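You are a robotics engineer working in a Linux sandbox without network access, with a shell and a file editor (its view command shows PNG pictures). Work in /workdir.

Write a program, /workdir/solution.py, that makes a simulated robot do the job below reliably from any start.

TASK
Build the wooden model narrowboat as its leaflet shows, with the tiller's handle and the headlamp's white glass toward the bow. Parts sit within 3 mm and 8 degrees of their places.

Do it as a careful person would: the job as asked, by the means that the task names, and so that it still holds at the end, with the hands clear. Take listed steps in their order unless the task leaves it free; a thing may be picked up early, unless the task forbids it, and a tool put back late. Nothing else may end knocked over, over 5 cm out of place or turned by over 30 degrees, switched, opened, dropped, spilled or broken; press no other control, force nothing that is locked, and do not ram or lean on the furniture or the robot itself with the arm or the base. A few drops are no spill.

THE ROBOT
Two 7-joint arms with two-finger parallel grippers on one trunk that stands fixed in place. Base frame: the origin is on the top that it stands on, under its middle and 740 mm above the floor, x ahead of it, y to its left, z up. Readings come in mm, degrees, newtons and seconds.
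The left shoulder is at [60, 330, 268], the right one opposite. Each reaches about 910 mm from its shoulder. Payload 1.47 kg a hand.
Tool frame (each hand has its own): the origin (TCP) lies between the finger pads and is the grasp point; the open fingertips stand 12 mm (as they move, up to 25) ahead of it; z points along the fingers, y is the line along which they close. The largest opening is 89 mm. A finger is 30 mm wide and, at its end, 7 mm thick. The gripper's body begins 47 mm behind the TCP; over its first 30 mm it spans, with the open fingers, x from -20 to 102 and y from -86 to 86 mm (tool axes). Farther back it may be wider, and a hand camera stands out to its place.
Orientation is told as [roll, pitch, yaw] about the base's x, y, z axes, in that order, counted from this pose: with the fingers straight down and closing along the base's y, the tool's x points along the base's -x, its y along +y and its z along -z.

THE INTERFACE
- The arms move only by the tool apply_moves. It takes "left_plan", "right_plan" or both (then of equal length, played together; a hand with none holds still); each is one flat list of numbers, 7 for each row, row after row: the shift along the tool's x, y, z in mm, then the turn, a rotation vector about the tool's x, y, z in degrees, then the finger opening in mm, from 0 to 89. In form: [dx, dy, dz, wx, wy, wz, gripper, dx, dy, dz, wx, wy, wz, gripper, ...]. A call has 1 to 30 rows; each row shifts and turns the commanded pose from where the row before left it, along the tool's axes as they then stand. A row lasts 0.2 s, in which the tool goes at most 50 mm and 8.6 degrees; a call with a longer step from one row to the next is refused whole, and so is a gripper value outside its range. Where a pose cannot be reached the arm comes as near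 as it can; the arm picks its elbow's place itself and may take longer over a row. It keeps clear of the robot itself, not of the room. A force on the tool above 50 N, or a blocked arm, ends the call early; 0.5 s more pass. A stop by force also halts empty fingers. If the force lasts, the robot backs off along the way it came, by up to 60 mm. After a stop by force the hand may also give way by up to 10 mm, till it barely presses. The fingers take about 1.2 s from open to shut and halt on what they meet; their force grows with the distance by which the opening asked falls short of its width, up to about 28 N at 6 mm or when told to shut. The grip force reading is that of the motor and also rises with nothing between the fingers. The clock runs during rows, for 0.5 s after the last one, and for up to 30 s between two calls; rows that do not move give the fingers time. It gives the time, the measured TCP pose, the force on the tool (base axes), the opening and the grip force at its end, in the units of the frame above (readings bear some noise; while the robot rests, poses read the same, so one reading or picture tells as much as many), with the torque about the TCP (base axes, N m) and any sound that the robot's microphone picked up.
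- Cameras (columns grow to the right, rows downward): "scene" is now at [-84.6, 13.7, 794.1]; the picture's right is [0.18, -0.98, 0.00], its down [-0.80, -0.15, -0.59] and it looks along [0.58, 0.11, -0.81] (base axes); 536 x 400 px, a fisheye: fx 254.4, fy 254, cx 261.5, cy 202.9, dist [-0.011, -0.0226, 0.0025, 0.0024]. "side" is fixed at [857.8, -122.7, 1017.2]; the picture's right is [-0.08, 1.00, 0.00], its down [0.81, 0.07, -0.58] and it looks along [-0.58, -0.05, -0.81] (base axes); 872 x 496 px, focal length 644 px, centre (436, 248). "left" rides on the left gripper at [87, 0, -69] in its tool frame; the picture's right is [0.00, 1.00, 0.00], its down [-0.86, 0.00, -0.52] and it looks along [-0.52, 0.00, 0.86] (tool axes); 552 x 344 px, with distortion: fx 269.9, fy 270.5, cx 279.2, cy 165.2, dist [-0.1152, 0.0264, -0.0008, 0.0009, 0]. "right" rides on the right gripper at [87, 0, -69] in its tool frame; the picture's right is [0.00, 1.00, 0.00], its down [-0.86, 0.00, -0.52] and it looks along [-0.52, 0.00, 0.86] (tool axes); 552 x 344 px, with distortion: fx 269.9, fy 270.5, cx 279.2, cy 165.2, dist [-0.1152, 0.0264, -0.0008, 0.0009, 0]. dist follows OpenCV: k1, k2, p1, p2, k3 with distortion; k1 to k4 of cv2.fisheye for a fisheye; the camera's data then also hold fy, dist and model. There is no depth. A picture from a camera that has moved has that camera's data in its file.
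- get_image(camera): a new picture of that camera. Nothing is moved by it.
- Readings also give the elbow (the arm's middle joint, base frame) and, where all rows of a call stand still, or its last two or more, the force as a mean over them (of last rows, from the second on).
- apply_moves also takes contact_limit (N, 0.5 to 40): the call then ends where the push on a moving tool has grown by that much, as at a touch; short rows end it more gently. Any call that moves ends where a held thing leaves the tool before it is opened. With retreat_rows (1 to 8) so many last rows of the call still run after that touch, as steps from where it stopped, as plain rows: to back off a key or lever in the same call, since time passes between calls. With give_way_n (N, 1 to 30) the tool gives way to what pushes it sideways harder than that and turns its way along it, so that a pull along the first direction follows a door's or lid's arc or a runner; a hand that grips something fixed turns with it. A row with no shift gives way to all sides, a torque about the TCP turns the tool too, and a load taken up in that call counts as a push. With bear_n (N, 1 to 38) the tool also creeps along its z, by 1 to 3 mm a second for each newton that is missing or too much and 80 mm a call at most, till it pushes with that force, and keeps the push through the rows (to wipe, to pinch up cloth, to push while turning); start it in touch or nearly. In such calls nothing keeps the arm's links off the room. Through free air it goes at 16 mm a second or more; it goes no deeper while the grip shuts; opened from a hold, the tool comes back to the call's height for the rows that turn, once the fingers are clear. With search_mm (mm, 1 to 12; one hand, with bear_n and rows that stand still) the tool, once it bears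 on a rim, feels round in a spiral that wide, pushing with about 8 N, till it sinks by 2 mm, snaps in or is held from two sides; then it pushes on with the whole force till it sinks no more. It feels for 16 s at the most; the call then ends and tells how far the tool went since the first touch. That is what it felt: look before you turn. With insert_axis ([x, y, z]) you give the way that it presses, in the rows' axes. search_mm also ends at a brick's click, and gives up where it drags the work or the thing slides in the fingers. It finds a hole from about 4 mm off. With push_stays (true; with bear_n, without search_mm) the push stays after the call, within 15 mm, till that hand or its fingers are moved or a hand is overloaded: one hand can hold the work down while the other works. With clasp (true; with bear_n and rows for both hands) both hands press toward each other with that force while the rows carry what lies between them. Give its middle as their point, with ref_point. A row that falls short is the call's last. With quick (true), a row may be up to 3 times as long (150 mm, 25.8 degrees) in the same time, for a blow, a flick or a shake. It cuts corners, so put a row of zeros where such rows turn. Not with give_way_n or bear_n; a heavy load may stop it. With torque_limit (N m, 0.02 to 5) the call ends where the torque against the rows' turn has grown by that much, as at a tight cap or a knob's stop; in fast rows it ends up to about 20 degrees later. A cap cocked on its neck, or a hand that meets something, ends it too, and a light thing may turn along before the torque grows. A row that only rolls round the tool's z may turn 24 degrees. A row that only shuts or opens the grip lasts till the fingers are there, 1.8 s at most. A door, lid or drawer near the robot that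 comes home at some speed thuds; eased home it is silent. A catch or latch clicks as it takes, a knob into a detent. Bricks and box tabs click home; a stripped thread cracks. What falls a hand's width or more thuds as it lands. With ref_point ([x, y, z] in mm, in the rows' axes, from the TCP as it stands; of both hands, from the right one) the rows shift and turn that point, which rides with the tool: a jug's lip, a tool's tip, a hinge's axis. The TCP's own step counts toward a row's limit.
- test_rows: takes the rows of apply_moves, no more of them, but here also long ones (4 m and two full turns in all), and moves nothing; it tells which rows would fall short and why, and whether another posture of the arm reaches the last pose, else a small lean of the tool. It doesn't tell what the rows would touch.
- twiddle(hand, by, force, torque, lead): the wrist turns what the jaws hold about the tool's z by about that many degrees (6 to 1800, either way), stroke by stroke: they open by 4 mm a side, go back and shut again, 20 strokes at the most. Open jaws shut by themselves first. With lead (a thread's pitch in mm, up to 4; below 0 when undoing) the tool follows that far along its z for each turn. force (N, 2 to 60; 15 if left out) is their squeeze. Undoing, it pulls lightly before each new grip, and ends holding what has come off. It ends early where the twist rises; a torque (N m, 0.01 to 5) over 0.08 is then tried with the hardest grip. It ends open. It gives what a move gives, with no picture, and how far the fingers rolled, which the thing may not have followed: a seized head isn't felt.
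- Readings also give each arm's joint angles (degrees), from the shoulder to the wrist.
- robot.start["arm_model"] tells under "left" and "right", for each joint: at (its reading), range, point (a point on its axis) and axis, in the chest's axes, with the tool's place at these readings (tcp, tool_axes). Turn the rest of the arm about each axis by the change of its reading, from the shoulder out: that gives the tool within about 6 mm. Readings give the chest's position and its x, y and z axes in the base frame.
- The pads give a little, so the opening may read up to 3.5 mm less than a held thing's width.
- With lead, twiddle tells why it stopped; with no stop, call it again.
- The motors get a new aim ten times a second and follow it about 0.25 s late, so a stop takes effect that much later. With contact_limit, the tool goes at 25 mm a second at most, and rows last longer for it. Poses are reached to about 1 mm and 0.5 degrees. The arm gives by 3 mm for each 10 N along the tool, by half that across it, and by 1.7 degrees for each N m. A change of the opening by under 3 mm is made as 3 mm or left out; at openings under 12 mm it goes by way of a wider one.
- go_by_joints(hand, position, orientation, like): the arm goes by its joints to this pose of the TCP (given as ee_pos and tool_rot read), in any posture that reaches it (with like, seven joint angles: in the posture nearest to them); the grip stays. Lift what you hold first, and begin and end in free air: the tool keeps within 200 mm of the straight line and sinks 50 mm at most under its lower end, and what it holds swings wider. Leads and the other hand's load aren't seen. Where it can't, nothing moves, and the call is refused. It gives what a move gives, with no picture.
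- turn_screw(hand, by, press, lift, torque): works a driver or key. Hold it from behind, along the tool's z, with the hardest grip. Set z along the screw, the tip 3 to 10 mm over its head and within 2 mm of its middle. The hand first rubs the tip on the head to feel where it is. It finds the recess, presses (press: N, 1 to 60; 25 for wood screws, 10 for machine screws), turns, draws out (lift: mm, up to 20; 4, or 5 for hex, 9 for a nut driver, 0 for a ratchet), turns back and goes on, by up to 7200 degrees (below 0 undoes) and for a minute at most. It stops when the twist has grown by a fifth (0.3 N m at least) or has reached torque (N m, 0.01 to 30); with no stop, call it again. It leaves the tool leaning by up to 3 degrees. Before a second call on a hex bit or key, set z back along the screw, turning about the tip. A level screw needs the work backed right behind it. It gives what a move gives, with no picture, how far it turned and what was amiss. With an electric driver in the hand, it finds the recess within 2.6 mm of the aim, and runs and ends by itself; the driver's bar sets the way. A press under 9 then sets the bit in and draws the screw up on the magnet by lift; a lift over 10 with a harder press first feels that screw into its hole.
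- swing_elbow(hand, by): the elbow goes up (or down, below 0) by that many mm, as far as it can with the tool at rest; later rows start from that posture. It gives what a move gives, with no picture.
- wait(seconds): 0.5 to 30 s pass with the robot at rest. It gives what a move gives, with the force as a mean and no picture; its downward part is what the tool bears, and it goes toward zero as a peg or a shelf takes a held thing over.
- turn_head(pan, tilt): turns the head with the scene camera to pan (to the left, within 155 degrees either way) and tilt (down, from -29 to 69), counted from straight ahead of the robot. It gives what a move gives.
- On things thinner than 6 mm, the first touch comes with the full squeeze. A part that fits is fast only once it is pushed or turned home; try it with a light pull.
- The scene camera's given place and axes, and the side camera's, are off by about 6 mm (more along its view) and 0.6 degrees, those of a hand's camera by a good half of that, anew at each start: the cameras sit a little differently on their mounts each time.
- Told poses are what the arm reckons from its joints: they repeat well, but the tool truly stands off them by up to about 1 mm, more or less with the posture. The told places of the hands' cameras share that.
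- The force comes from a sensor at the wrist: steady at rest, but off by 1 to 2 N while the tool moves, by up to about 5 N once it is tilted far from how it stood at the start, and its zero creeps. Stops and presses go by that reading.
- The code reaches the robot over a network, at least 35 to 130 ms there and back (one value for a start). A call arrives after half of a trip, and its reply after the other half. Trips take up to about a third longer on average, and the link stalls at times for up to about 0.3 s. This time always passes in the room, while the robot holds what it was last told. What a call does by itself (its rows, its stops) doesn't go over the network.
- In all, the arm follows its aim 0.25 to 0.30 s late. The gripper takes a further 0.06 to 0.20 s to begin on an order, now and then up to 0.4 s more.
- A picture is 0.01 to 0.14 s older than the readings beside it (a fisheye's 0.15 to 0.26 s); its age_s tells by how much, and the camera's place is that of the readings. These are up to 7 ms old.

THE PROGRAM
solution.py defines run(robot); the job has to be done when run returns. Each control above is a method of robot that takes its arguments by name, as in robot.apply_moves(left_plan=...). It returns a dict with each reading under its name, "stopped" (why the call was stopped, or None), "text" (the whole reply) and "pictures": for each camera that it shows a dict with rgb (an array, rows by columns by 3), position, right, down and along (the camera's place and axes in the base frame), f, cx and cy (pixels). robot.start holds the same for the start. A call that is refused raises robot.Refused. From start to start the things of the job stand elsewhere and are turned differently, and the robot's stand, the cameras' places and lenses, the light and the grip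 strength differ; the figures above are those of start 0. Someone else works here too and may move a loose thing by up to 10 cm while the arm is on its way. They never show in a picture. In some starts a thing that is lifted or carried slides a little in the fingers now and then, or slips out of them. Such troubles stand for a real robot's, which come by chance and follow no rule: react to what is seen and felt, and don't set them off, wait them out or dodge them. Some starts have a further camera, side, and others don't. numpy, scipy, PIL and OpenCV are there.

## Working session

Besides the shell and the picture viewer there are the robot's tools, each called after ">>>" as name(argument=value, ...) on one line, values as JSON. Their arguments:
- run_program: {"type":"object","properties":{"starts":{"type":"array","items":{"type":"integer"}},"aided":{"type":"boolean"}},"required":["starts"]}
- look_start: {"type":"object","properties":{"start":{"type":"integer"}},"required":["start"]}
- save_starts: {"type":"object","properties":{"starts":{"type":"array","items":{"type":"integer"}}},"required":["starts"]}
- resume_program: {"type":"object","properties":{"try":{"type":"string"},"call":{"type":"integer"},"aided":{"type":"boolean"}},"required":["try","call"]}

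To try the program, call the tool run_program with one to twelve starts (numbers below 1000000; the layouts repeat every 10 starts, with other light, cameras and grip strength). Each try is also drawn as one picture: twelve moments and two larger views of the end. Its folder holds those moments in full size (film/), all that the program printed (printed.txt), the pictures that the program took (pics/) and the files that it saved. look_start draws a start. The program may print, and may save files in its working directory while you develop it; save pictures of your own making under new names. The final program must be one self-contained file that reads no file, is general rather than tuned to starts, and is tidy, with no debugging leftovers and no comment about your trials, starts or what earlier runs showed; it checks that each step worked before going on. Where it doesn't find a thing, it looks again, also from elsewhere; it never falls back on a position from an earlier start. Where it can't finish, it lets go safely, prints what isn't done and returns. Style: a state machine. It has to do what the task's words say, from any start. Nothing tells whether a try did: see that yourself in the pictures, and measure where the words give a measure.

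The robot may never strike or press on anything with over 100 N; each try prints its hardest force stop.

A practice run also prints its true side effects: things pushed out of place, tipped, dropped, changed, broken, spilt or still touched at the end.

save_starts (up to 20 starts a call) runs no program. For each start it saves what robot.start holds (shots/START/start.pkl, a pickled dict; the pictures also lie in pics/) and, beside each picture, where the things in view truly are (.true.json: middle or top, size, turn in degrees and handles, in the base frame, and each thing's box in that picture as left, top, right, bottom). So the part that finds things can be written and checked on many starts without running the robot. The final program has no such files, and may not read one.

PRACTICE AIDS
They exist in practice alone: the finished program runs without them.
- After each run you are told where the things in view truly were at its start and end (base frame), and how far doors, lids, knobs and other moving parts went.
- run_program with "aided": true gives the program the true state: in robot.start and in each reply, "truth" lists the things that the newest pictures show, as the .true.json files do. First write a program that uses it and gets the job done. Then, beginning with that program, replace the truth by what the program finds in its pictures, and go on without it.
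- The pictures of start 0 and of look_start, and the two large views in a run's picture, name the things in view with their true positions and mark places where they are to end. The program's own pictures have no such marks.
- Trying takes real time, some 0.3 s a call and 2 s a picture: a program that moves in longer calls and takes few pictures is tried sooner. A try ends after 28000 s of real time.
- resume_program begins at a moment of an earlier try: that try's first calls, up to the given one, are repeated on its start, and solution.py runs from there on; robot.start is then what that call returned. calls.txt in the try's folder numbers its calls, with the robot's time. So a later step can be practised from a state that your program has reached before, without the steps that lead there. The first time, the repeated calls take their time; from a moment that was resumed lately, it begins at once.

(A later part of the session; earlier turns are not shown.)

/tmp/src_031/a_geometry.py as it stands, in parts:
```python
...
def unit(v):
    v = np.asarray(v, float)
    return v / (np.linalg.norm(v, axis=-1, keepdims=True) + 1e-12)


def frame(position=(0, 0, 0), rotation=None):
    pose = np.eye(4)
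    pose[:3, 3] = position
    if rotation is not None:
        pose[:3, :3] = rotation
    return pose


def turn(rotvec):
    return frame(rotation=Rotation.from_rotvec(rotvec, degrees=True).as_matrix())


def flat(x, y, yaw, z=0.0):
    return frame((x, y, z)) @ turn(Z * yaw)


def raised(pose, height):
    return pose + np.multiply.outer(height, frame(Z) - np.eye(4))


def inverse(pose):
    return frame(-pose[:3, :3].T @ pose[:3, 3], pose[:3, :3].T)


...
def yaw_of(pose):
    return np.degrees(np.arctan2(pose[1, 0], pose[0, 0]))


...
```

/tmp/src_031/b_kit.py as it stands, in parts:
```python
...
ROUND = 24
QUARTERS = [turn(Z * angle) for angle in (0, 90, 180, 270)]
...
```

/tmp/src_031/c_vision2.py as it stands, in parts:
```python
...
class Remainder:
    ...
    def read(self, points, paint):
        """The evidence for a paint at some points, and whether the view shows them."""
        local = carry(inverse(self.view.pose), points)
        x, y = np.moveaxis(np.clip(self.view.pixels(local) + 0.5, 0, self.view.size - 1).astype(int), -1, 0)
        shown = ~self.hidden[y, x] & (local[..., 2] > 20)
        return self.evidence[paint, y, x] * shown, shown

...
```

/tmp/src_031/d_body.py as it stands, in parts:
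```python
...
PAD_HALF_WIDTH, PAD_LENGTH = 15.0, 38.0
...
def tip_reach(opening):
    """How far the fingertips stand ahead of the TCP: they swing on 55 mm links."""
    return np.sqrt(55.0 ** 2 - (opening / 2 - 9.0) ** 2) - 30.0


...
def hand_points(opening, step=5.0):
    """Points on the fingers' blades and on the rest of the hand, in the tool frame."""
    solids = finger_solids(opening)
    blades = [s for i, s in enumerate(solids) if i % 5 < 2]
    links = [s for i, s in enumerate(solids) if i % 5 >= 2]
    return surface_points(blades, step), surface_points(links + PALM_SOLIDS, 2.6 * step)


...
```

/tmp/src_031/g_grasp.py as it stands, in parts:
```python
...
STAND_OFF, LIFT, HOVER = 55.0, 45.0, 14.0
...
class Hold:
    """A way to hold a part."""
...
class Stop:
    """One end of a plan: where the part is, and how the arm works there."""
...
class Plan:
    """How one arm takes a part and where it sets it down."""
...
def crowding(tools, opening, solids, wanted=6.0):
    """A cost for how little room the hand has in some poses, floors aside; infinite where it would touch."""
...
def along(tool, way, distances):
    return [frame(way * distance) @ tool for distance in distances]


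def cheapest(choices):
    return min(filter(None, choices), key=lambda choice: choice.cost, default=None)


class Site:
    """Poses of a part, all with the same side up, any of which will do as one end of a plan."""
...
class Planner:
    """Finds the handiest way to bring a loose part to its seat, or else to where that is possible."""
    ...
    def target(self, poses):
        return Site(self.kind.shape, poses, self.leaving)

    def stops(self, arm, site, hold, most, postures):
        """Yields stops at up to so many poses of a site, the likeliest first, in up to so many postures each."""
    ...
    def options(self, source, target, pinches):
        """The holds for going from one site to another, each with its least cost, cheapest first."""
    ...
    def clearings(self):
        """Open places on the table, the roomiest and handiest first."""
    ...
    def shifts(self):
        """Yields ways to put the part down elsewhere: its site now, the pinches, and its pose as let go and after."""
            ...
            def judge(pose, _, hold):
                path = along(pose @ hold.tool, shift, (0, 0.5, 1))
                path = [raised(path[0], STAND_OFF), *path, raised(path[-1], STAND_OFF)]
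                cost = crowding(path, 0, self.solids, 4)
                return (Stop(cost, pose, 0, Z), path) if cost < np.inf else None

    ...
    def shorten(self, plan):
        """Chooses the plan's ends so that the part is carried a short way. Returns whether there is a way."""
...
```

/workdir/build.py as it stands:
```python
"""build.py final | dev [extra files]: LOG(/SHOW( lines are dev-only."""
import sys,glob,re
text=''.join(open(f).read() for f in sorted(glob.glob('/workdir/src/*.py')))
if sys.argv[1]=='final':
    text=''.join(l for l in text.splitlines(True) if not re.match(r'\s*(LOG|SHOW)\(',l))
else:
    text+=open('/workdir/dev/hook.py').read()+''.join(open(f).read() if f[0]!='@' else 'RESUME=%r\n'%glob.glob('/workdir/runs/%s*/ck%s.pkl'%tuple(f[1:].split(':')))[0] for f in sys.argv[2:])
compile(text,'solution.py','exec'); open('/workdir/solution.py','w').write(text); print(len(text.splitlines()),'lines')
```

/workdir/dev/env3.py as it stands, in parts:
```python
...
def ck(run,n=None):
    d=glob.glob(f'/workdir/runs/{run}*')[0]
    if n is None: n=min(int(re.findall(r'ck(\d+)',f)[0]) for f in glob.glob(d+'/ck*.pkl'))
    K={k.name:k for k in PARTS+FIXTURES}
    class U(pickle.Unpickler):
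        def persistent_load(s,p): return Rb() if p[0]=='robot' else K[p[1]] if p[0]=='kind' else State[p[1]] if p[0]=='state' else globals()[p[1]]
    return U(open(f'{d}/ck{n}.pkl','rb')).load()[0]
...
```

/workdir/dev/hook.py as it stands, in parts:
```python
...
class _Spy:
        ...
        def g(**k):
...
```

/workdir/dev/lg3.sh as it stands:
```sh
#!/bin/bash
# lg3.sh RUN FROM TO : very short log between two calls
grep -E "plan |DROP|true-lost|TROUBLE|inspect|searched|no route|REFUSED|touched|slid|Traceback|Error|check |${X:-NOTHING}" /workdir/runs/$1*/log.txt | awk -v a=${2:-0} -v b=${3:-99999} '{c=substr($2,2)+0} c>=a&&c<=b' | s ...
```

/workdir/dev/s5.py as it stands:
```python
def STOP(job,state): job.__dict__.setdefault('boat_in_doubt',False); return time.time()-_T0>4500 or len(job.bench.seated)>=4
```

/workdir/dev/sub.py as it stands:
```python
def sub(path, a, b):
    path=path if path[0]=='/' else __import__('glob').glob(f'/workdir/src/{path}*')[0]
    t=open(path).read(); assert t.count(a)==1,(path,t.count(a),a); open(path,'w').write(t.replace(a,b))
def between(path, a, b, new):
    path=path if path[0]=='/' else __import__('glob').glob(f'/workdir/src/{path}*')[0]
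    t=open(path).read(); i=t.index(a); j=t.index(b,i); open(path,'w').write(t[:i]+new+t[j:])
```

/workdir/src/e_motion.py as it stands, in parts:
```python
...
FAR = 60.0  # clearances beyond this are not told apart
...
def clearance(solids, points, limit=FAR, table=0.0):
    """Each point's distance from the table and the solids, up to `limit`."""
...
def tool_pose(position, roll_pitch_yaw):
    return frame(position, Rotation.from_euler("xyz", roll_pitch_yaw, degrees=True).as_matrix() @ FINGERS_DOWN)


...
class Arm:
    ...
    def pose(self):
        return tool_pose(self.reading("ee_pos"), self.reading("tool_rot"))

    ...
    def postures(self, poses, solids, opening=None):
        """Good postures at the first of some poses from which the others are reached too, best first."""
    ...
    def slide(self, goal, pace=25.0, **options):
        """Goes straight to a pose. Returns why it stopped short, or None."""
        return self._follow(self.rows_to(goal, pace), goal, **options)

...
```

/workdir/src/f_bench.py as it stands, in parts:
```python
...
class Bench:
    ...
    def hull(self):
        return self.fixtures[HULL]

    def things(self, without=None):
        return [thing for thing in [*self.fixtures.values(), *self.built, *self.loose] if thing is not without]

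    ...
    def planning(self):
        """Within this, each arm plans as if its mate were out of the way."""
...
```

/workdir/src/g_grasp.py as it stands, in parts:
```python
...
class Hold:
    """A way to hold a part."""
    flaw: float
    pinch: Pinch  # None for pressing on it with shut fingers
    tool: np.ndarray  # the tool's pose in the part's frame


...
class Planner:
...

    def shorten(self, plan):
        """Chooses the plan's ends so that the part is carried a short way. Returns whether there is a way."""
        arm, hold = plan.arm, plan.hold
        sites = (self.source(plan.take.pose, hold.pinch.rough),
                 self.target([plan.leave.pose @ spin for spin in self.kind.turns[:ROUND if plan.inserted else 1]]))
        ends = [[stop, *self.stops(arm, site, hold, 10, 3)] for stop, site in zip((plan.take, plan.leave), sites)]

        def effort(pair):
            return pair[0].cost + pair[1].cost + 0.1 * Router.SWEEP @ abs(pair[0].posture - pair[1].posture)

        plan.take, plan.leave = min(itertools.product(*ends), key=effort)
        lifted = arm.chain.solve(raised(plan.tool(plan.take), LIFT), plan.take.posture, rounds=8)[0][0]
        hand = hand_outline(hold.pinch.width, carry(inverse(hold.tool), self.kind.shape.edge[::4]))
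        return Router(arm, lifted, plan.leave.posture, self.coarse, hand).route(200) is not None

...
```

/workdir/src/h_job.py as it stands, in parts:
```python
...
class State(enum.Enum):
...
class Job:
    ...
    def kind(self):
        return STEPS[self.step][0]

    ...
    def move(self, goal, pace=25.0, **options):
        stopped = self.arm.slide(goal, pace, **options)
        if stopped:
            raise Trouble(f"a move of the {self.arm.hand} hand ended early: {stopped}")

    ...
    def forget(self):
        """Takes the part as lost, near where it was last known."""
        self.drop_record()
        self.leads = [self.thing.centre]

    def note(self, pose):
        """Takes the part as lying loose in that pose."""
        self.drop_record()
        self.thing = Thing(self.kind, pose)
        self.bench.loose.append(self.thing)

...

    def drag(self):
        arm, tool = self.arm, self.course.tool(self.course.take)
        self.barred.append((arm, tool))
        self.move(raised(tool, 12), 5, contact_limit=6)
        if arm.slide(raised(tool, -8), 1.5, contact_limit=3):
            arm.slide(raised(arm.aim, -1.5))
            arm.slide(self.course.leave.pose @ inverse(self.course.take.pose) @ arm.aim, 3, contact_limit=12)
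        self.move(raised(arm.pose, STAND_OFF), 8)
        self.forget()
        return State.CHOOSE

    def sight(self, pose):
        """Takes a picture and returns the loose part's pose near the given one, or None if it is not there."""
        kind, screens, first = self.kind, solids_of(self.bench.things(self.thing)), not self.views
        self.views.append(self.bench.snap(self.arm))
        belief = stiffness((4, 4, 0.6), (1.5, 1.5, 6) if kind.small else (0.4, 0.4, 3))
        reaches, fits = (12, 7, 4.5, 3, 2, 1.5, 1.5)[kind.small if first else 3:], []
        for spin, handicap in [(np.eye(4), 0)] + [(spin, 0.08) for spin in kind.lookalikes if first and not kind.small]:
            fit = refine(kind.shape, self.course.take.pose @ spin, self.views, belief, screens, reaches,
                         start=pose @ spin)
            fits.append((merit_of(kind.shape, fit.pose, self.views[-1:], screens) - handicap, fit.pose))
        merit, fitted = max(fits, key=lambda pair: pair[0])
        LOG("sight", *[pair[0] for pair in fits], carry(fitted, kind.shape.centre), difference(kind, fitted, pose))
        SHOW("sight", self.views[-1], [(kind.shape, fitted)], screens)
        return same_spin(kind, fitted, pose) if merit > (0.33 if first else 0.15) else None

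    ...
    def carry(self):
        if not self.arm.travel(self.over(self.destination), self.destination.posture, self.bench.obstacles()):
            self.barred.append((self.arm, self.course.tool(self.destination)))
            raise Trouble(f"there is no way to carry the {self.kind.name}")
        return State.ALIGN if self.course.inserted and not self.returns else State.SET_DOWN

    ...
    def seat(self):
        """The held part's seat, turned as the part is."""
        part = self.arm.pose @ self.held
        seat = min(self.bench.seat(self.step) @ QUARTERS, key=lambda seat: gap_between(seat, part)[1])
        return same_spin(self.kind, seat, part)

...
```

View /workdir/v/a.png

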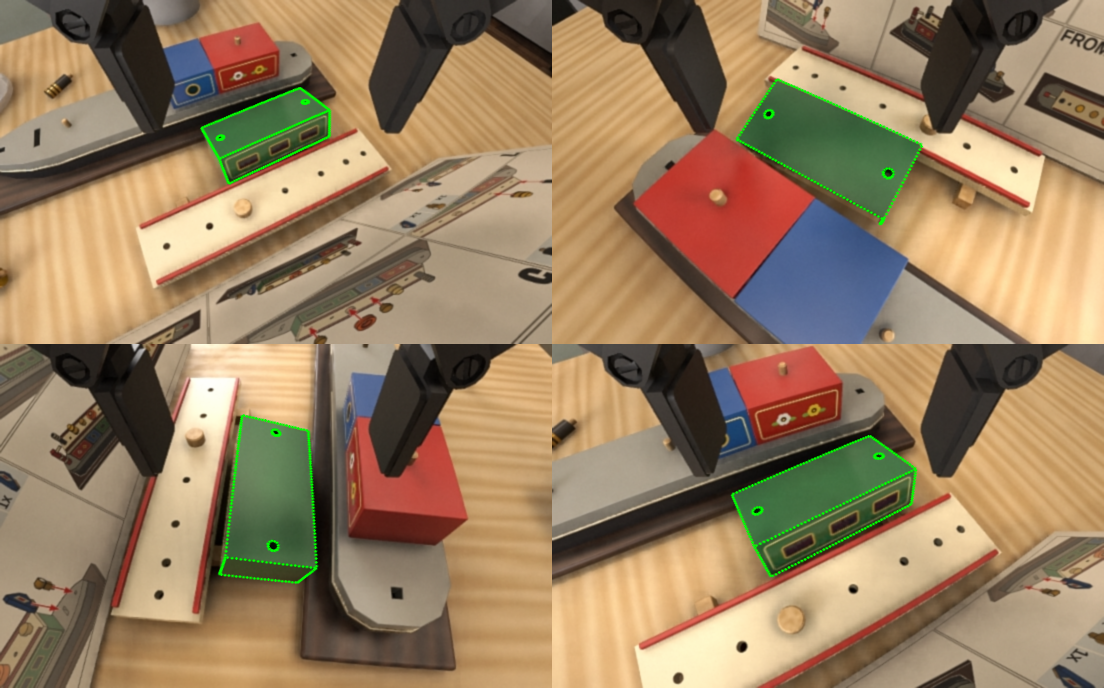

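```bash
cd /workdir && cat > /tmp/t.py <<'EOF'
exec(open('/workdir/dev/env3.py').read())
R='035_start222'; job=ck(R,341); B=job.bench
th=[t for t in B.loose if t.kind.name.startswith('green')][0]
P=Planner(B,th,B.seat(2),job.barred); print(len(job.barred),list(P.clearings()))
names={id(s):t.kind.name for t in B.things(th) for s in t.solids}; names.update({id(s):'holder' for s in B.holders})
with B.planning():
    src,pin,b,a=next(P.shifts()); print(b.round(2))
    tgt=P.target([flat(450,-420,0)@b])
    for least,h in P.options(src,tgt,pin)[:60]:
        tool=P.pose@h.tool; j=src.judge(0,h); 
        pts=carry(tool,np.vstack(hand_points(64))); g=min((clearance([s],pts,9,-np.inf).min(),names.get(id(s),'other')) for s in P.solids)
        print(round(least),h.pinch.width,tool[:3,3].round(),tool[:3,2].round(2),bool(j),round(g[0],1),g[1],j and [len(a.postures(j[1],P.coarse,j[0].opening)) for a in B.arms])
EOF
python /tmp/t.py | head -30; sed -n '/^def cabin/,/^def roof/p;/^class Kind/,/^def /p' src/b_kit.py | head -90
```

```text
0 [array([345, 255,   0]), array([465, 285,   0]), array([ 480, -420,    0]), array([135,  45,   0])]
[[ -0.02  -0.96   0.27 332.64]
 [ -1.     0.02  -0.     3.65]
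 [  0.    -0.27  -0.96  41.23]
 [  0.     0.     0.     1.  ]]
12 56 [335.   4.  35.] [ 0.27 -0.   -0.96] False -15.6 red cabin None
12 56 [335.   4.  35.] [ 0.27 -0.   -0.96] False -15.6 red cabin None
15 56 [334.  -0.  37.] [ 0.27  0.25 -0.93] False -15.1 red cabin None
15 56 [334.   8.  37.] [ 0.26 -0.26 -0.93] False -17.0 red cabin None
20 56 [333.  12.  39.] [ 0.22 -0.5  -0.83] False -16.1 red cabin None
20 56 [333.  -5.  39.] [ 0.24  0.5  -0.83] False -16.7 blue cabin None
27 56 [334.  -1.  35.] [ 0.27 -0.   -0.96] False -15.6 red cabin None
27 56 [334.  -1.  35.] [ 0.27 -0.   -0.96] False -15.6 red cabin None
27 56 [335.   9.  35.] [ 0.27 -0.   -0.96] False -15.6 red cabin None
27 56 [335.   9.  35.] [ 0.27 -0.   -0.96] False -15.6 red cabin None
28 56 [333.  10.  39.] [ 0.18 -0.71 -0.68] False -13.6 red cabin None
28 56 [333.  -3.  39.] [ 0.2   0.7  -0.68] False -15.7 blue cabin None
29 56 [334.   5.  38.] [ 0.27  0.25 -0.93] False -14.7 red cabin None
29 56 [334.   3.  38.] [ 0.26 -0.26 -0.93] False -16.7 red cabin None
30 56 [333.  -6.  38.] [ 0.27  0.25 -0.93] False -13.3 red cabin None
30 56 [334.  13.  38.] [ 0.26 -0.26 -0.93] False -16.9 red cabin None
30 56 [332.   4.  44.] [ 0.27 -0.   -0.96] False -14.9 red cabin None
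30 56 [332.   4.  44.] [ 0.27 -0.   -0.96] False -14.9 red cabin None
32 56 [334.  -0.  37.] [ 0.27  0.25 -0.93] False -15.1 red cabin None
32 56 [334.   8.  37.] [ 0.26 -0.26 -0.93] False -17.0 red cabin None
32 56 [331.  -4.  47.] [ 0.27  0.25 -0.93] False -11.8 red cabin None
32 56 [331.  11.  47.] [ 0.26 -0.26 -0.93] False -15.7 red cabin None
34 56 [333.   1.  39.] [ 0.24  0.5  -0.83] False -12.1 blue cabin None
34 56 [333.   6.  39.] [ 0.22 -0.5  -0.83] False -16.7 red cabin None
35 56 [333. -11.  39.] [ 0.24  0.5  -0.83] False -16.6 blue cabin None
def cabin_solids(length, paint, peg):
    solids = [block(length, 56, 0, CABIN_HEIGHT, paint)]
    for end in (-1, 1):
        solids += rod(3.4, -INK, 0, BLACK, end * (length / 2 - 11), sides=12)
    return solids + (dowel(CABIN_HEIGHT, CABIN_HEIGHT + 8) if peg else [])


def roof_solids():
class Kind:
    """A kind of thing: its shape, the paints that give it away, and how it can lie and be held."""
    name: str
    shape: Shape
    keys: tuple
    downs: tuple = ()  # directions in its own frame that may point at the table, besides -z
    folds: int = 1  # in how many turns about its z it is the same
    pinches: tuple = ()
    perch: float = 0.0  # the height of its origin when it sits on its holder
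    count: int = 1
    tippy: bool = False  # whether it would topple if it were stood upright on the table
    lookalikes: tuple = ()  # turns about its z after which it looks much the same, but is not
    flips: tuple = ()  # turns after which only its holes tell that it is not the same
    topples: tuple = ()
    sought: Shape = None  # what is matched in a rough search, if not its shape

    def __post_init__(self):
        self.sought = self.sought or self.shape
        self.rests = [self.lying(down) for down in (-Z, *self.downs)]
        self.stands = self.rests[self.tippy:]
        self.turns = [turn(Z * 360 * k / self.folds) for k in range(self.folds)]
        self.small = self.shape.radius < 38

    def grounded(self, pose, level=0.0):
        return frame(Z * (level - carry(pose, self.shape.corners)[:, 2].min())) @ pose

    def lying(self, down, level=0.0):
        return self.grounded(swing(down, -Z), level)


def leaning(*angles):
def cabin(name, length, paint, peg):
    top = CABIN_HEIGHT
    pinches = (Pinch(Y, 56, (-16, 0, 4), (16, 0, top)), Pinch(Z, top, (-24, -28, top / 2), (24, 28, top / 2), 9))
    if length < 75:
        pinches += (Pinch(X, length, (0, -16, 4), (0, 16, top), 4),)
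    spots = [(X * end * (length / 2 - 11) + Z * height, normal, not height)
             for end in (-1, 1) for height, normal in ((0, -Z), (top, Z))]
    return Kind(name, Shape(cabin_solids(length, paint, peg), 2.5, spots=spots), (paint,),
                (X, Y, unit((0, 0.28, 1)) if peg else Z), 2, pinches,
                lookalikes=QUARTERS[1:2] * (length < 60), flips=(frame(Z * top) @ turn(X * 180),))


def roof_topples():
```

```bash
cd /workdir && cat > /tmp/e.py <<'EOF'
exec(open('/workdir/dev/sub.py').read())
between('g_grasp','''    def drag(self):''','''    def shorten(self, plan):''','''    def ways_out(self, lengths):
        """The few shifts over the table that bring the part furthest into the open."""
        (right, left), shape = self.bench.span, self.kind.shape
        skin = carry(self.pose, shape.skin[::len(shape.skin) // 300 + 1])

        def openness(shift):
            gaps = clearance(self.solids, skin + np.linspace(0 * Z, shift, 9)[:, None], FAR, -np.inf)
            x, y, _ = carry(self.pose, shape.centre) + shift
            outside = max(0, 60 - x, right - y, y - left)
            return (gaps[-1].mean() - 100 * (gaps.min() < min(gaps[0].min(), 1.5) - 1) - outside
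                    - 0.03 * np.linalg.norm(shift))

        headings = yaw_of(self.bench.hull.pose) + np.arange(0, 360, 15)
        shifts = [max((carry(turn(Z * heading), X * length) for length in lengths), key=openness)
                  for heading in headings]
        return sorted(shifts, key=openness)[:-4:-1]

    def presses(self):
        """Yields shifts, each with the holds in which the shut fingertips press on the part and draw it along."""
        skin, centre = carry(self.pose, self.kind.shape.skin), carry(self.pose, self.kind.shape.centre)
        top = skin[np.argmax(skin[:, 2] - 0.35 * np.linalg.norm((skin - centre)[:, :2], axis=1))]
        leans = [0 * Y] + [axis * angle for angle in (15, -15, 30, -30, 45, -45, 60, -60) for axis in (Y, X)]
        lengths = [24 if self.kind.folds == ROUND else 40]  # a round part soon rolls out
        for shift, lean in itertools.product(self.ways_out(lengths), leans):
            yield shift, [self.shut_on(top, turn(Z * heading) @ tool_pose((0, 0, 0), lean), 8)
                          for heading in range(0, 360, 30)]

    def pushes(self):
        """The same for pushing it from behind."""
        skin, centre = carry(self.pose, self.kind.shape.skin), carry(self.pose, self.kind.shape.centre)
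        for shift, lean in itertools.product(self.ways_out((40,) if self.kind.small else (50, 90, 130)), (0, 20, 40)):
            way, side = unit(shift), unit(np.cross(Z, shift))
            rear = ((skin - centre)[abs((skin - centre) @ side) < PAD_HALF_WIDTH] @ way).min()
            tip = centre + way * (rear - 20) - Z * min(12, centre[2] - skin[:, 2].min() - 2.5)
            upright = frame((0, 0, 0), np.c_[way, side, Z]) @ turn(Y * -lean)
            yield shift + 8 * way, [self.shut_on(tip, upright @ spin @ tool_pose((0, 0, 0), 0 * Z), 0)
                                    for spin in QUARTERS]

    def shut_on(self, point, facing, feel):
        """The hold with shut fingers that are turned as `facing` is and have their lowest spot at a point."""
        lowest = np.sign(-facing[2, :3].round(3)) * (PAD_HALF_WIDTH, 7, tip_reach(0))
        return Hold(0, None, inverse(self.pose) @ frame(point) @ facing @ frame(-lowest), feel)

    def drag(self):
        """A plan to shift a part that cannot be gripped toward the open, with shut fingers; or None."""
        manners = [self.presses(), self.pushes()]
        for shift, choices in itertools.chain(*manners[::1 if self.kind.small and len(self.barred) % 3 < 2 else -1]):
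            def judge(pose, own, hold):
                path = along(pose @ hold.tool, shift, (0, 0.25, 0.5, 0.75, 1))
                path = [raised(path[0], STAND_OFF), *path, raised(path[-1], STAND_OFF)]
                cost = crowding(path, 0, self.solids, 4) + (0 if hold.feel else crowding(path[:2], 0, own, 2))
                return (Stop(cost, pose, 0, Z), path) if cost < np.inf else None

            site, goal = Site(self.kind.shape, [self.pose], judge), frame(shift) @ self.pose
            plans = [Plan(stop.cost, arm, hold, stop, dataclasses.replace(stop, pose=goal), False)
                     for arm in self.bench.arms for hold in choices for stop in self.stops(arm, site, hold, 1, 1)]
            if plans:
                return cheapest(plans)
        return None

''')
sub('g_grasp','''    pinch: Pinch  # None for pressing on it with shut fingers
    tool: np.ndarray  # the tool's pose in the part's frame
''','''    pinch: Pinch  # None for shifting it with shut fingers
    tool: np.ndarray  # the tool's pose in the part's frame
    feel: float = 0.0  # how far shut fingers feel downward for it from there
''')
between('h_job','''    def drag(self):''','''    def sight(self, pose):''','''    def drag(self):
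        """Shifts the part with shut fingers, which come down on it or behind it."""
        arm, course, tool = self.arm, self.course, self.course.tool(self.course.take)
        self.barred.append((arm, tool))
        self.move(raised(tool, 12), 5, contact_limit=6)
        if arm.slide(raised(tool, -course.hold.feel), 1.5, contact_limit=3):
            arm.slide(raised(arm.aim, -1.5))
        start = arm.pose
        arm.slide(course.leave.pose @ inverse(course.take.pose) @ arm.aim, 3, contact_limit=8 + course.hold.feel / 2)
        self.note(frame((arm.pose - start)[:3, 3] * [1, 1, 0]) @ self.thing.pose)
        self.move(raised(arm.pose, STAND_OFF), 8)
        self.forget()
        return State.CHOOSE

''')
EOF
python /tmp/e.py && cat > /tmp/t.py <<'EOF'
exec(open('/workdir/dev/env3.py').read())
R='035_start222'; job=ck(R,341); B=job.bench
th=[t for t in B.loose if t.kind.name.startswith('green')][0]
P=Planner(B,th,B.seat(2),[]); t=time.time()
print(np.round(P.ways_out((50,90,130))))
with B.planning(): p=P.drag()
print(p.cost,p.hold.feel,p.tool(p.take).round(2),(p.leave.pose-p.take.pose)[:3,3],time.time()-t)
EOF
python /tmp/t.py; cat dev/p4.py | head -30
```

```text
[[ 14. 129.   0.]
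 [-14.  89.   0.]
 [ -5. -50.   0.]]
4.547299551774477 0 [[  0.99  -0.1   -0.   329.83]
 [ -0.1   -0.99  -0.   -77.01]
 [  0.    -0.    -1.    33.28]
 [  0.     0.     0.     1.  ]] [ 14.43 137.24   0.  ] 2.3323841094970703
"""offline chains from each rest: p4.py LAYOUT KINDS [x,y]"""
import sys; A=sys.argv[1:]; sys.argv=sys.argv[:1]; __name__='x'
exec(open('/workdir/dev/p1.py').read())
for st in map(int,A[0].split(',')):
  for step,(kind,x,z) in enumerate(STEPS):
    if kind.name[:3] not in A[1].split(',') or (step==7): continue
    for i,rest in enumerate(kind.stands):
        if os.environ.get('REST') and str(i) not in os.environ['REST']: continue
        rng=np.random.default_rng(st+i); B=world(10+st,rng); attach(B); out=[]
        for s in range(step+1): B.loose.remove(t0:=next(t for t in B.loose if t.kind is STEPS[s][0]))
        B.seated=set(range(step)); B.place_boat(B.hull.pose)
        for _ in range(300):
            xy=np.array([*map(float,A[2].split(','))]) if len(A)>2 else t0.centre[:2]+rng.normal(0,20+_,2)
            P=flat(*xy,rng.uniform(0,360))@frame(-carry(rest,kind.shape.centre)*[1,1,0])@rest
            if clearance(B.obstacles()+TRUNK,carry(P,kind.shape.edge),table=-np.inf).min()>8: break
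        th=Thing(kind,P); B.loose.append(th)
        for k in range(7):
            r,txt=do(B,th,step); out.append(txt)
            if r in (None,True): break
            th=r
        print(st,'|'.join(out),flush=True)
```

```bash
cd /workdir && sed -i 's/>=4$/>=3/' dev/s5.py && python build.py dev dev/s5.py @035_start222:341; sed -n '339,342p' runs/035_start222/calls.txt
```

```text
2830 lines
339 662.7 s go_by_joints
340 663.8 s wait
341 663.9 s get_image
342 673.3 s apply_moves
```

>>> resume_program(try="035_start222", call=341, aided=true)

```text
start 222: the program ran to its end; ended at 849 s after 99 calls; force stops 0; side effects: none; picture: runs/036_start222/film.png
truly, at the start (base frame, mm): model hull middle [264.0, -89.0, 26.0], turned -91.0 degrees; red cabin middle [445.0, 209.0, 21.0], turned -177.0 degrees; blue cabin middle [117.0, -11.0, 17.0], turned -24.0 degrees; green cabin middle [212.0, 222.0, 21.0], turned -92.0 degrees; cabin roof middle [376.0, -31.0, 21.0], turned -86.0 degrees; model chimney middle [104.0, -197.0, 7.0], turned -145.0 degrees; model water can middle [345.0, -296.0, 10.0], turned -167.0 degrees; mushroom vent middle [159.0, -467.0, 12.0], turned -51.0 degrees; mushroom vent middle [174.0, -398.0, 12.0], turned 112.0 degrees; model life ring middle [420.0, -318.0, 5.0], turned -89.0 degrees; model tiller middle [265.0, -587.0, 6.0], turned 173.0 degrees; bow board middle [255.0, -503.0, 32.0], turned -90.0 degrees; model headlamp middle [123.0, -568.0, 18.0], turned 8.0 degrees; model boat leaflet middle [543.0, -50.0, 133.0], turned -91.0 degrees; roof rest middle [376.0, -31.0, 6.0], turned -86.0 degrees; large orange fuse middle [674.0, -315.0, 23.0], turned -90.0 degrees
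truly, at the end (base frame, mm): model hull middle [245.0, -89.0, 26.0], turned -96.0 degrees; red cabin middle [256.0, 15.0, 63.0], turned 84.0 degrees; blue cabin middle [249.0, -45.0, 59.0], turned -95.0 degrees; green cabin middle [240.0, -131.0, 63.0], turned 84.0 degrees; cabin roof middle [403.0, -29.0, 21.0], turned -92.0 degrees; model chimney middle [104.0, -197.0, 7.0], turned -145.0 degrees; model water can middle [345.0, -296.0, 10.0], turned -167.0 degrees; mushroom vent middle [159.0, -467.0, 12.0], turned -51.0 degrees; mushroom vent middle [174.0, -398.0, 12.0], turned 112.0 degrees; model life ring middle [420.0, -318.0, 5.0], turned -89.0 degrees; model tiller middle [265.0, -587.0, 6.0], turned 173.0 degrees; bow board middle [255.0, -503.0, 32.0], turned -90.0 degrees; model headlamp middle [123.0, -568.0, 18.0], turned 8.0 degrees; roof rest middle [389.0, -30.0, 6.0], turned -91.0 degrees; peg board middle [290.0, -425.0, 8.0], turned -90.0 degrees; model boat leaflet middle [543.0, -50.0, 133.0], turned -91.0 degrees
```

```bash
cd /workdir && X="find boat|== RELOC|boat 0.[0-4]|examine" W=130 dev/lg3.sh 036_start222
```

```text
c341 plan green cabin@[338 3.5 20]t164m0.9 right 4.5 detour DRAG 0.0 0.0
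c351 true-lost green [347 133 21] hull [-231 78 20] tilt 164 yaw -92
c354 examine ro2 0.6 (0.4 0.1)
c364 inspect [343 133 20] green 3 green cabin@[347 133 20]t164m0.9
c364 plan green cabin@[347 133 20]t164m0.9 right 119 detour 56 21 75
c389 examine green 1 0.9 (1.6 0.1)
c389 check [-383 47 17] (400 102)
c389 plan green cabin@[345 256 59]t90m0.0 left 62 seat 56 75 14
c425 held 0.5 [0.7 -0.6 2.8] [-0.4 1.4 -0.2] slid
c428 held 0.6 [-3.2 -0.3 1.2] [0.0 0.7 0.3] slid
c440 examine green 1 0.9 (0.7 0.4)
c440 check [0.1 -0.5 0.8] (0.9 0.4)
```

```bash
cd /workdir
sed -i 's/^def STOP.*/def STOP(job,state): return time.time()-_T0>6500/' dev/s2.py; cat >> dev/s2.py <<'EOF'
_print=print
def print(*a,**k):
    if k or not str(a[0]).startswith('Setback'): _print(*a,**k)
EOF
python build.py dev dev/s2.py
```

```text
2847 lines
```

>>> run_program(starts=[230,231,232,233,235,237,238,239], aided=true)

```text
start 230: the program ran to its end; ended at 2206 s after 1258 calls; force stops 0; side effects: none; picture: runs/037_start230/film.png
truly, at the start (base frame, mm): model hull middle [210.0, -70.0, 26.0], turned -77.0 degrees; red cabin middle [381.0, 282.0, 21.0], turned 128.0 degrees; blue cabin middle [366.0, 375.0, 17.0], turned -8.0 degrees; green cabin middle [193.0, 228.0, 21.0], turned 97.0 degrees; cabin roof middle [368.0, -77.0, 21.0], turned -82.0 degrees; model chimney middle [424.0, -538.0, 7.0], turned 30.0 degrees; model water can middle [137.0, -500.0, 10.0], turned 63.0 degrees; mushroom vent middle [375.0, -241.0, 12.0], turned -156.0 degrees; mushroom vent middle [515.0, -353.0, 12.0], turned 147.0 degrees; model life ring middle [177.0, -457.0, 5.0], turned 163.0 degrees; model tiller middle [381.0, -346.0, 6.0], turned 152.0 degrees; bow board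 middle [257.0, -500.0, 32.0], turned -91.0 degrees; model headlamp middle [171.0, -315.0, 18.0], turned -96.0 degrees; model boat leaflet middle [535.0, -63.0, 133.0], turned -91.0 degrees; roof rest middle [368.0, -77.0, 6.0], turned -82.0 degrees; peg board middle [294.0, -423.0, 8.0], turned -91.0 degrees
truly, at the end (base frame, mm): model hull middle [210.0, -70.0, 26.0], turned -77.0 degrees; red cabin middle [187.0, 33.0, 63.0], turned 103.0 degrees; blue cabin middle [201.0, -28.0, 59.0], turned -77.0 degrees; green cabin middle [219.0, -110.0, 63.0], turned 103.0 degrees; cabin roof middle [206.0, -50.0, 85.0], turned -77.0 degrees; model chimney middle [182.0, 54.0, 98.0], turned -24.0 degrees; model water can middle [193.0, 4.0, 93.0], turned 18.0 degrees; mushroom vent middle [202.0, -35.0, 88.0], turned -106.0 degrees; mushroom vent middle [229.0, -149.0, 88.0], turned -140.0 degrees; model life ring middle [212.0, -77.0, 89.0], turned -81.0 degrees; model tiller middle [174.0, 87.0, 63.0], turned -77.0 degrees; bow board middle [238.0, -192.0, 58.0], turned -77.0 degrees; model headlamp middle [246.0, -229.0, 51.0], turned -77.0 degrees
The narrowboat is built.

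start 231: the program ran to its end; ended at 1617 s after 924 calls; force stops 0; side effects: none; picture: runs/037_start231/film.png
truly, at the start (base frame, mm): model hull middle [205.0, 80.0, 26.0], turned -90.0 degrees; red cabin middle [408.0, 454.0, 21.0], turned -66.0 degrees; blue cabin middle [282.0, 543.0, 17.0], turned -70.0 degrees; green cabin middle [229.0, 377.0, 21.0], turned -15.0 degrees; cabin roof middle [322.0, 109.0, 21.0], turned 87.0 degrees; model chimney middle [97.0, -151.0, 7.0], turned 116.0 degrees; model water can middle [322.0, -56.0, 10.0], turned -78.0 degrees; mushroom vent middle [372.0, -215.0, 12.0], turned -169.0 degrees; mushroom vent middle [58.0, -229.0, 12.0], turned -53.0 degrees; model life ring middle [330.0, -410.0, 5.0], turned 158.0 degrees; model tiller middle [367.0, -281.0, 6.0], turned 168.0 degrees; bow board middle [207.0, -379.0, 32.0], turned -92.0 degrees; model headlamp middle [110.0, -41.0, 18.0], turned 164.0 degrees; model boat leaflet middle [489.0, 127.0, 133.0], turned -92.0 degrees; roof rest middle [331.0, 66.0, 6.0], turned -90.0 degrees; black relay middle [570.0, -220.0, 26.0], turned 0.0 degrees
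truly, at the end (base frame, mm): model hull middle [205.0, 80.0, 26.0], turned -90.0 degrees; red cabin middle [205.0, 185.0, 63.0], turned -90.0 degrees; blue cabin middle [205.0, 124.0, 59.0], turned -90.0 degrees; green cabin middle [205.0, 39.0, 63.0], turned -90.0 degrees; cabin roof middle [206.0, 99.0, 85.0], turned -90.0 degrees; model chimney middle [206.0, 207.0, 98.0], turned -16.0 degrees; model water can middle [206.0, 155.0, 93.0], turned 73.0 degrees; mushroom vent middle [206.0, -2.0, 88.0], turned 56.0 degrees; mushroom vent middle [206.0, 115.0, 88.0], turned -117.0 degrees; model life ring middle [206.0, 71.0, 89.0], turned -117.0 degrees; model tiller middle [205.0, 242.0, 63.0], turned -90.0 degrees; bow board middle [205.0, -45.0, 58.0], turned -90.0 degrees; model headlamp middle [205.0, -82.0, 51.0], turned -90.0 degrees
The narrowboat is built.

start 232: the program ran to its end; ended at 1966 s after 1128 calls; force stops 0; side effects: none; picture: runs/037_start232/film.png
truly, at the start (base frame, mm): model hull middle [264.0, -89.0, 26.0], turned -91.0 degrees; red cabin middle [445.0, 209.0, 21.0], turned -177.0 degrees; blue cabin middle [117.0, -11.0, 17.0], turned -24.0 degrees; green cabin middle [212.0, 222.0, 21.0], turned -92.0 degrees; cabin roof middle [376.0, -31.0, 21.0], turned -86.0 degrees; model chimney middle [104.0, -197.0, 7.0], turned -145.0 degrees; model water can middle [345.0, -296.0, 10.0], turned -167.0 degrees; mushroom vent middle [159.0, -467.0, 12.0], turned -51.0 degrees; mushroom vent middle [174.0, -398.0, 12.0], turned 112.0 degrees; model life ring middle [420.0, -318.0, 5.0], turned -89.0 degrees; model tiller middle [265.0, -587.0, 6.0], turned 173.0 degrees; bow board middle [255.0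, -503.0, 32.0], turned -90.0 degrees; model headlamp middle [123.0, -568.0, 18.0], turned 8.0 degrees; model boat leaflet middle [543.0, -50.0, 133.0], turned -91.0 degrees; roof rest middle [376.0, -31.0, 6.0], turned -86.0 degrees
truly, at the end (base frame, mm): model hull middle [264.0, -89.0, 26.0], turned -91.0 degrees; red cabin middle [265.0, 16.0, 63.0], turned -91.0 degrees; blue cabin middle [265.0, -45.0, 59.0], turned -91.0 degrees; green cabin middle [263.0, -130.0, 63.0], turned -91.0 degrees; cabin roof middle [264.0, -69.0, 85.0], turned -91.0 degrees; model chimney middle [265.0, 39.0, 98.0], turned 71.0 degrees; model water can middle [264.0, -13.0, 93.0], turned -108.0 degrees; mushroom vent middle [263.0, -170.0, 88.0], turned -36.0 degrees; mushroom vent middle [264.0, -53.0, 88.0], turned 69.0 degrees; model life ring middle [264.0, -95.0, 89.0], turned -1.0 degrees; model tiller middle [266.0, 73.0, 63.0], turned -89.0 degrees; bow board middle [263.0, -214.0, 58.0], turned 89.0 degrees; model headlamp middle [263.0, -251.0, 51.0], turned -90.0 degrees
The narrowboat is built.

start 233: the program ran to its end; ended at 1839 s after 1064 calls; force stops 0; side effects: none; picture: runs/037_start233/film.png
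truly, at the start (base frame, mm): model hull middle [245.0, 16.0, 26.0], turned -90.0 degrees; red cabin middle [104.0, 174.0, 21.0], turned -101.0 degrees; blue cabin middle [394.0, 355.0, 17.0], turned 5.0 degrees; green cabin middle [518.0, 343.0, 21.0], turned -83.0 degrees; cabin roof middle [357.0, 16.0, 21.0], turned -85.0 degrees; model chimney middle [126.0, 91.0, 7.0], turned -35.0 degrees; model water can middle [459.0, -222.0, 10.0], turned -149.0 degrees; mushroom vent middle [421.0, -265.0, 12.0], turned -6.0 degrees; mushroom vent middle [388.0, -147.0, 12.0], turned 55.0 degrees; model life ring middle [182.0, -284.0, 5.0], turned -169.0 degrees; model tiller middle [348.0, -187.0, 6.0], turned -154.0 degrees; bow board middle [255.0, -403.0, 32.0], turned -90.0 degrees; model headlamp middle [83.0, -133.0, 18.0], turned 80.0 degrees; model boat leaflet middle [526.0, 38.0, 133.0], turned -92.0 degrees; roof rest middle [357.0, 16.0, 6.0], turned -85.0 degrees; peg board middle [290.0, -325.0, 8.0], turned -90.0 degrees
truly, at the end (base frame, mm): model hull middle [245.0, 16.0, 26.0], turned -90.0 degrees; red cabin middle [245.0, 121.0, 63.0], turned 90.0 degrees; blue cabin middle [245.0, 60.0, 59.0], turned -89.0 degrees; green cabin middle [245.0, -25.0, 63.0], turned -90.0 degrees; cabin roof middle [245.0, 36.0, 85.0], turned -90.0 degrees; model chimney middle [245.0, 144.0, 98.0], turned -71.0 degrees; model water can middle [245.0, 92.0, 93.0], turned -167.0 degrees; mushroom vent middle [245.0, -65.0, 88.0], turned 128.0 degrees; mushroom vent middle [245.0, 52.0, 88.0], turned 102.0 degrees; model life ring middle [245.0, 8.0, 89.0], turned 165.0 degrees; model tiller middle [244.0, 178.0, 63.0], turned -90.0 degrees; bow board middle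 [245.0, -108.0, 58.0], turned -90.0 degrees; model headlamp middle [245.0, -146.0, 51.0], turned -90.0 degrees
The narrowboat is built.

start 235: the program ran to its end; ended at 1947 s after 1083 calls; force stops 0; side effects: none; picture: runs/037_start235/film.png
truly, at the start (base frame, mm): model hull middle [245.0, 113.0, 26.0], turned -93.0 degrees; red cabin middle [405.0, 516.0, 21.0], turned 45.0 degrees; blue cabin middle [354.0, 367.0, 17.0], turned -3.0 degrees; green cabin middle [204.0, 464.0, 21.0], turned -147.0 degrees; cabin roof middle [379.0, 137.0, 21.0], turned -87.0 degrees; model chimney middle [438.0, -181.0, 7.0], turned -54.0 degrees; model water can middle [84.0, -128.0, 10.0], turned 81.0 degrees; mushroom vent middle [497.0, -288.0, 12.0], turned 9.0 degrees; model life ring middle [241.0, -182.0, 21.0], turned -177.0 degrees; model tiller middle [522.0, -153.0, 6.0], turned 47.0 degrees; bow board middle [255.0, -303.0, 32.0], turned -90.0 degrees; model headlamp middle [384.0, -52.0, 18.0], turned -93.0 degrees; model boat leaflet middle [528.0, 140.0, 133.0], turned -89.0 degrees; roof rest middle [379.0, 137.0, 6.0], turned -87.0 degrees; peg board middle [290.0, -225.0, 8.0], turned -90.0 degrees; black relay middle [620.0, -170.0, 26.0], turned 0.0 degrees
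truly, at the end (base frame, mm): model hull middle [245.0, 113.0, 26.0], turned -93.0 degrees; red cabin middle [251.0, 218.0, 63.0], turned 87.0 degrees; blue cabin middle [248.0, 157.0, 59.0], turned -93.0 degrees; green cabin middle [243.0, 71.0, 63.0], turned 87.0 degrees; cabin roof middle [247.0, 133.0, 85.0], turned -93.0 degrees; model chimney middle [253.0, 240.0, 98.0], turned 68.0 degrees; model water can middle [250.0, 188.0, 93.0], turned 32.0 degrees; mushroom vent middle [241.0, 31.0, 88.0], turned 111.0 degrees; mushroom vent middle [248.0, 148.0, 88.0], turned 71.0 degrees; model life ring middle [245.0, 105.0, 89.0], turned -129.0 degrees; model tiller middle [254.0, 274.0, 63.0], turned -93.0 degrees; bow board middle [239.0, -12.0, 58.0], turned -93.0 degrees; model headlamp middle [236.0, -49.0, 51.0], turned -93.0 degrees
The narrowboat is built.

start 237: the program ran to its end; ended at 1523 s after 754 calls; force stops 0; side effects: none; picture: runs/037_start237/film.png
truly, at the start (base frame, mm): model hull middle [224.0, 27.0, 26.0], turned -93.0 degrees; red cabin middle [462.0, 328.0, 21.0], turned -78.0 degrees; blue cabin middle [465.0, 478.0, 17.0], turned -59.0 degrees; green cabin middle [207.0, 373.0, 21.0], turned 109.0 degrees; cabin roof middle [367.0, 62.0, 21.0], turned -92.0 degrees; model chimney middle [403.0, -146.0, 7.0], turned -126.0 degrees; model water can middle [296.0, -140.0, 10.0], turned 101.0 degrees; mushroom vent middle [494.0, -330.0, 12.0], turned 108.0 degrees; mushroom vent middle [87.0, -160.0, 12.0], turned -63.0 degrees; model life ring middle [396.0, -466.0, 5.0], turned -127.0 degrees; model tiller middle [390.0, -258.0, 6.0], turned 129.0 degrees; bow board middle [229.0, -441.0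, 32.0], turned -86.0 degrees; model headlamp middle [475.0, -215.0, 18.0], turned 39.0 degrees; model boat leaflet middle [534.0, 34.0, 133.0], turned -92.0 degrees; roof rest middle [367.0, 62.0, 6.0], turned -92.0 degrees; peg board middle [259.0, -360.0, 8.0], turned -86.0 degrees
truly, at the end (base frame, mm): model hull middle [224.0, 27.0, 26.0], turned -93.0 degrees; red cabin middle [230.0, 131.0, 63.0], turned 87.0 degrees; blue cabin middle [226.0, 70.0, 59.0], turned -93.0 degrees; green cabin middle [222.0, -15.0, 63.0], turned 86.0 degrees; cabin roof middle [101.0, 53.0, 8.0], turned -97.0 degrees; model chimney middle [403.0, -146.0, 7.0], turned -126.0 degrees; model water can middle [296.0, -140.0, 10.0], turned 101.0 degrees; mushroom vent middle [455.0, -377.0, 12.0], turned 172.0 degrees; mushroom vent middle [87.0, -160.0, 12.0], turned -63.0 degrees; model life ring middle [396.0, -466.0, 5.0], turned -127.0 degrees; model tiller middle [233.0, 188.0, 63.0], turned -93.0 degrees; bow board middle [217.0, -98.0, 58.0], turned -93.0 degrees; model headlamp middle [215.0, -136.0, 51.0], turned -93.0 degrees
Not done: roof, chimney, water can, vent, vent, life ring

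start 238: the program ran to its end; ended at 1656 s after 943 calls; force stops 0; side effects: none; picture: runs/037_start238/film.png
truly, at the start (base frame, mm): model hull middle [269.0, 189.0, 26.0], turned -89.0 degrees; red cabin middle [63.0, 129.0, 21.0], turned -58.0 degrees; blue cabin middle [343.0, 479.0, 17.0], turned 27.0 degrees; green cabin middle [136.0, 507.0, 21.0], turned 78.0 degrees; cabin roof middle [372.0, 137.0, 21.0], turned -89.0 degrees; model chimney middle [546.0, -305.0, 7.0], turned -52.0 degrees; model water can middle [488.0, -176.0, 10.0], turned 137.0 degrees; mushroom vent middle [406.0, -153.0, 12.0], turned 50.0 degrees; mushroom vent middle [161.0, -283.0, 12.0], turned 82.0 degrees; model life ring middle [184.0, -230.0, 5.0], turned -154.0 degrees; model tiller middle [227.0, -44.0, 6.0], turned -113.0 degrees; bow board middle [257.0, -287.0, 32.0], turned -92.0 degrees; model headlamp middle [88.0, -234.0, 18.0], turned 120.0 degrees; model boat leaflet middle [541.0, 151.0, 133.0], turned -91.0 degrees; roof rest middle [372.0, 137.0, 6.0], turned -89.0 degrees; peg board middle [294.0, -210.0, 8.0], turned -92.0 degrees
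truly, at the end (base frame, mm): model hull middle [269.0, 189.0, 26.0], turned -89.0 degrees; red cabin middle [268.0, 294.0, 63.0], turned -89.0 degrees; blue cabin middle [269.0, 233.0, 59.0], turned -90.0 degrees; green cabin middle [269.0, 148.0, 63.0], turned 90.0 degrees; cabin roof middle [120.0, -75.0, 8.0], turned -78.0 degrees; model chimney middle [546.0, -305.0, 7.0], turned -52.0 degrees; model water can middle [488.0, -176.0, 10.0], turned 137.0 degrees; mushroom vent middle [406.0, -153.0, 12.0], turned 50.0 degrees; mushroom vent middle [136.0, -212.0, 8.0], turned 66.0 degrees; model life ring middle [184.0, -230.0, 5.0], turned -154.0 degrees; model tiller middle [267.0, 351.0, 63.0], turned -89.0 degrees; bow board middle [270.0, 64.0, 58.0], turned -89.0 degrees; model headlamp middle [270.0, 27.0, 51.0], turned -89.0 degrees
Not done: roof, chimney, water can, vent, vent, life ring

start 239: the program ran to its end; ended at 2400 s after 1316 calls; force stops 0; side effects: none; picture: runs/037_start239/film.png
truly, at the start (base frame, mm): model hull middle [205.0, -20.0, 26.0], turned -90.0 degrees; red cabin middle [246.0, 258.0, 21.0], turned -45.0 degrees; blue cabin middle [76.0, 204.0, 17.0], turned 38.0 degrees; green cabin middle [382.0, 304.0, 21.0], turned -46.0 degrees; cabin roof middle [330.0, -19.0, 21.0], turned -92.0 degrees; model chimney middle [106.0, -80.0, 7.0], turned 135.0 degrees; model water can middle [351.0, -330.0, 10.0], turned -108.0 degrees; mushroom vent middle [384.0, -478.0, 12.0], turned -173.0 degrees; mushroom vent middle [322.0, -267.0, 12.0], turned -142.0 degrees; model life ring middle [289.0, -181.0, 5.0], turned 108.0 degrees; model tiller middle [105.0, -217.0, 6.0], turned 85.0 degrees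; bow board middle [179.0, -446.0, 32.0], turned -87.0 degrees; model headlamp middle [376.0, -380.0, 18.0], turned 88.0 degrees; model boat leaflet middle [483.0, -7.0, 133.0], turned -88.0 degrees; grey relay middle [570.0, -410.0, 26.0], turned 0.0 degrees; black relay middle [570.0, -320.0, 26.0], turned 0.0 degrees
truly, at the end (base frame, mm): model hull middle [205.0, -20.0, 26.0], turned -90.0 degrees; red cabin middle [205.0, 85.0, 63.0], turned 89.0 degrees; blue cabin middle [205.0, 24.0, 59.0], turned 90.0 degrees; green cabin middle [205.0, -61.0, 63.0], turned -90.0 degrees; cabin roof middle [205.0, 0.0, 85.0], turned -89.0 degrees; model chimney middle [204.0, 107.0, 98.0], turned -164.0 degrees; model water can middle [204.0, 56.0, 93.0], turned 128.0 degrees; mushroom vent middle [206.0, -102.0, 88.0], turned -123.0 degrees; mushroom vent middle [205.0, 16.0, 88.0], turned -79.0 degrees; model life ring middle [205.0, -27.0, 89.0], turned 147.0 degrees; model tiller middle [205.0, 141.0, 63.0], turned -90.0 degrees; bow board middle [205.0, -145.0, 58.0], turned 90.0 degrees; model headlamp middle [205.0, -183.0, 51.0], turned -90.0 degrees
The narrowboat is built.
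```

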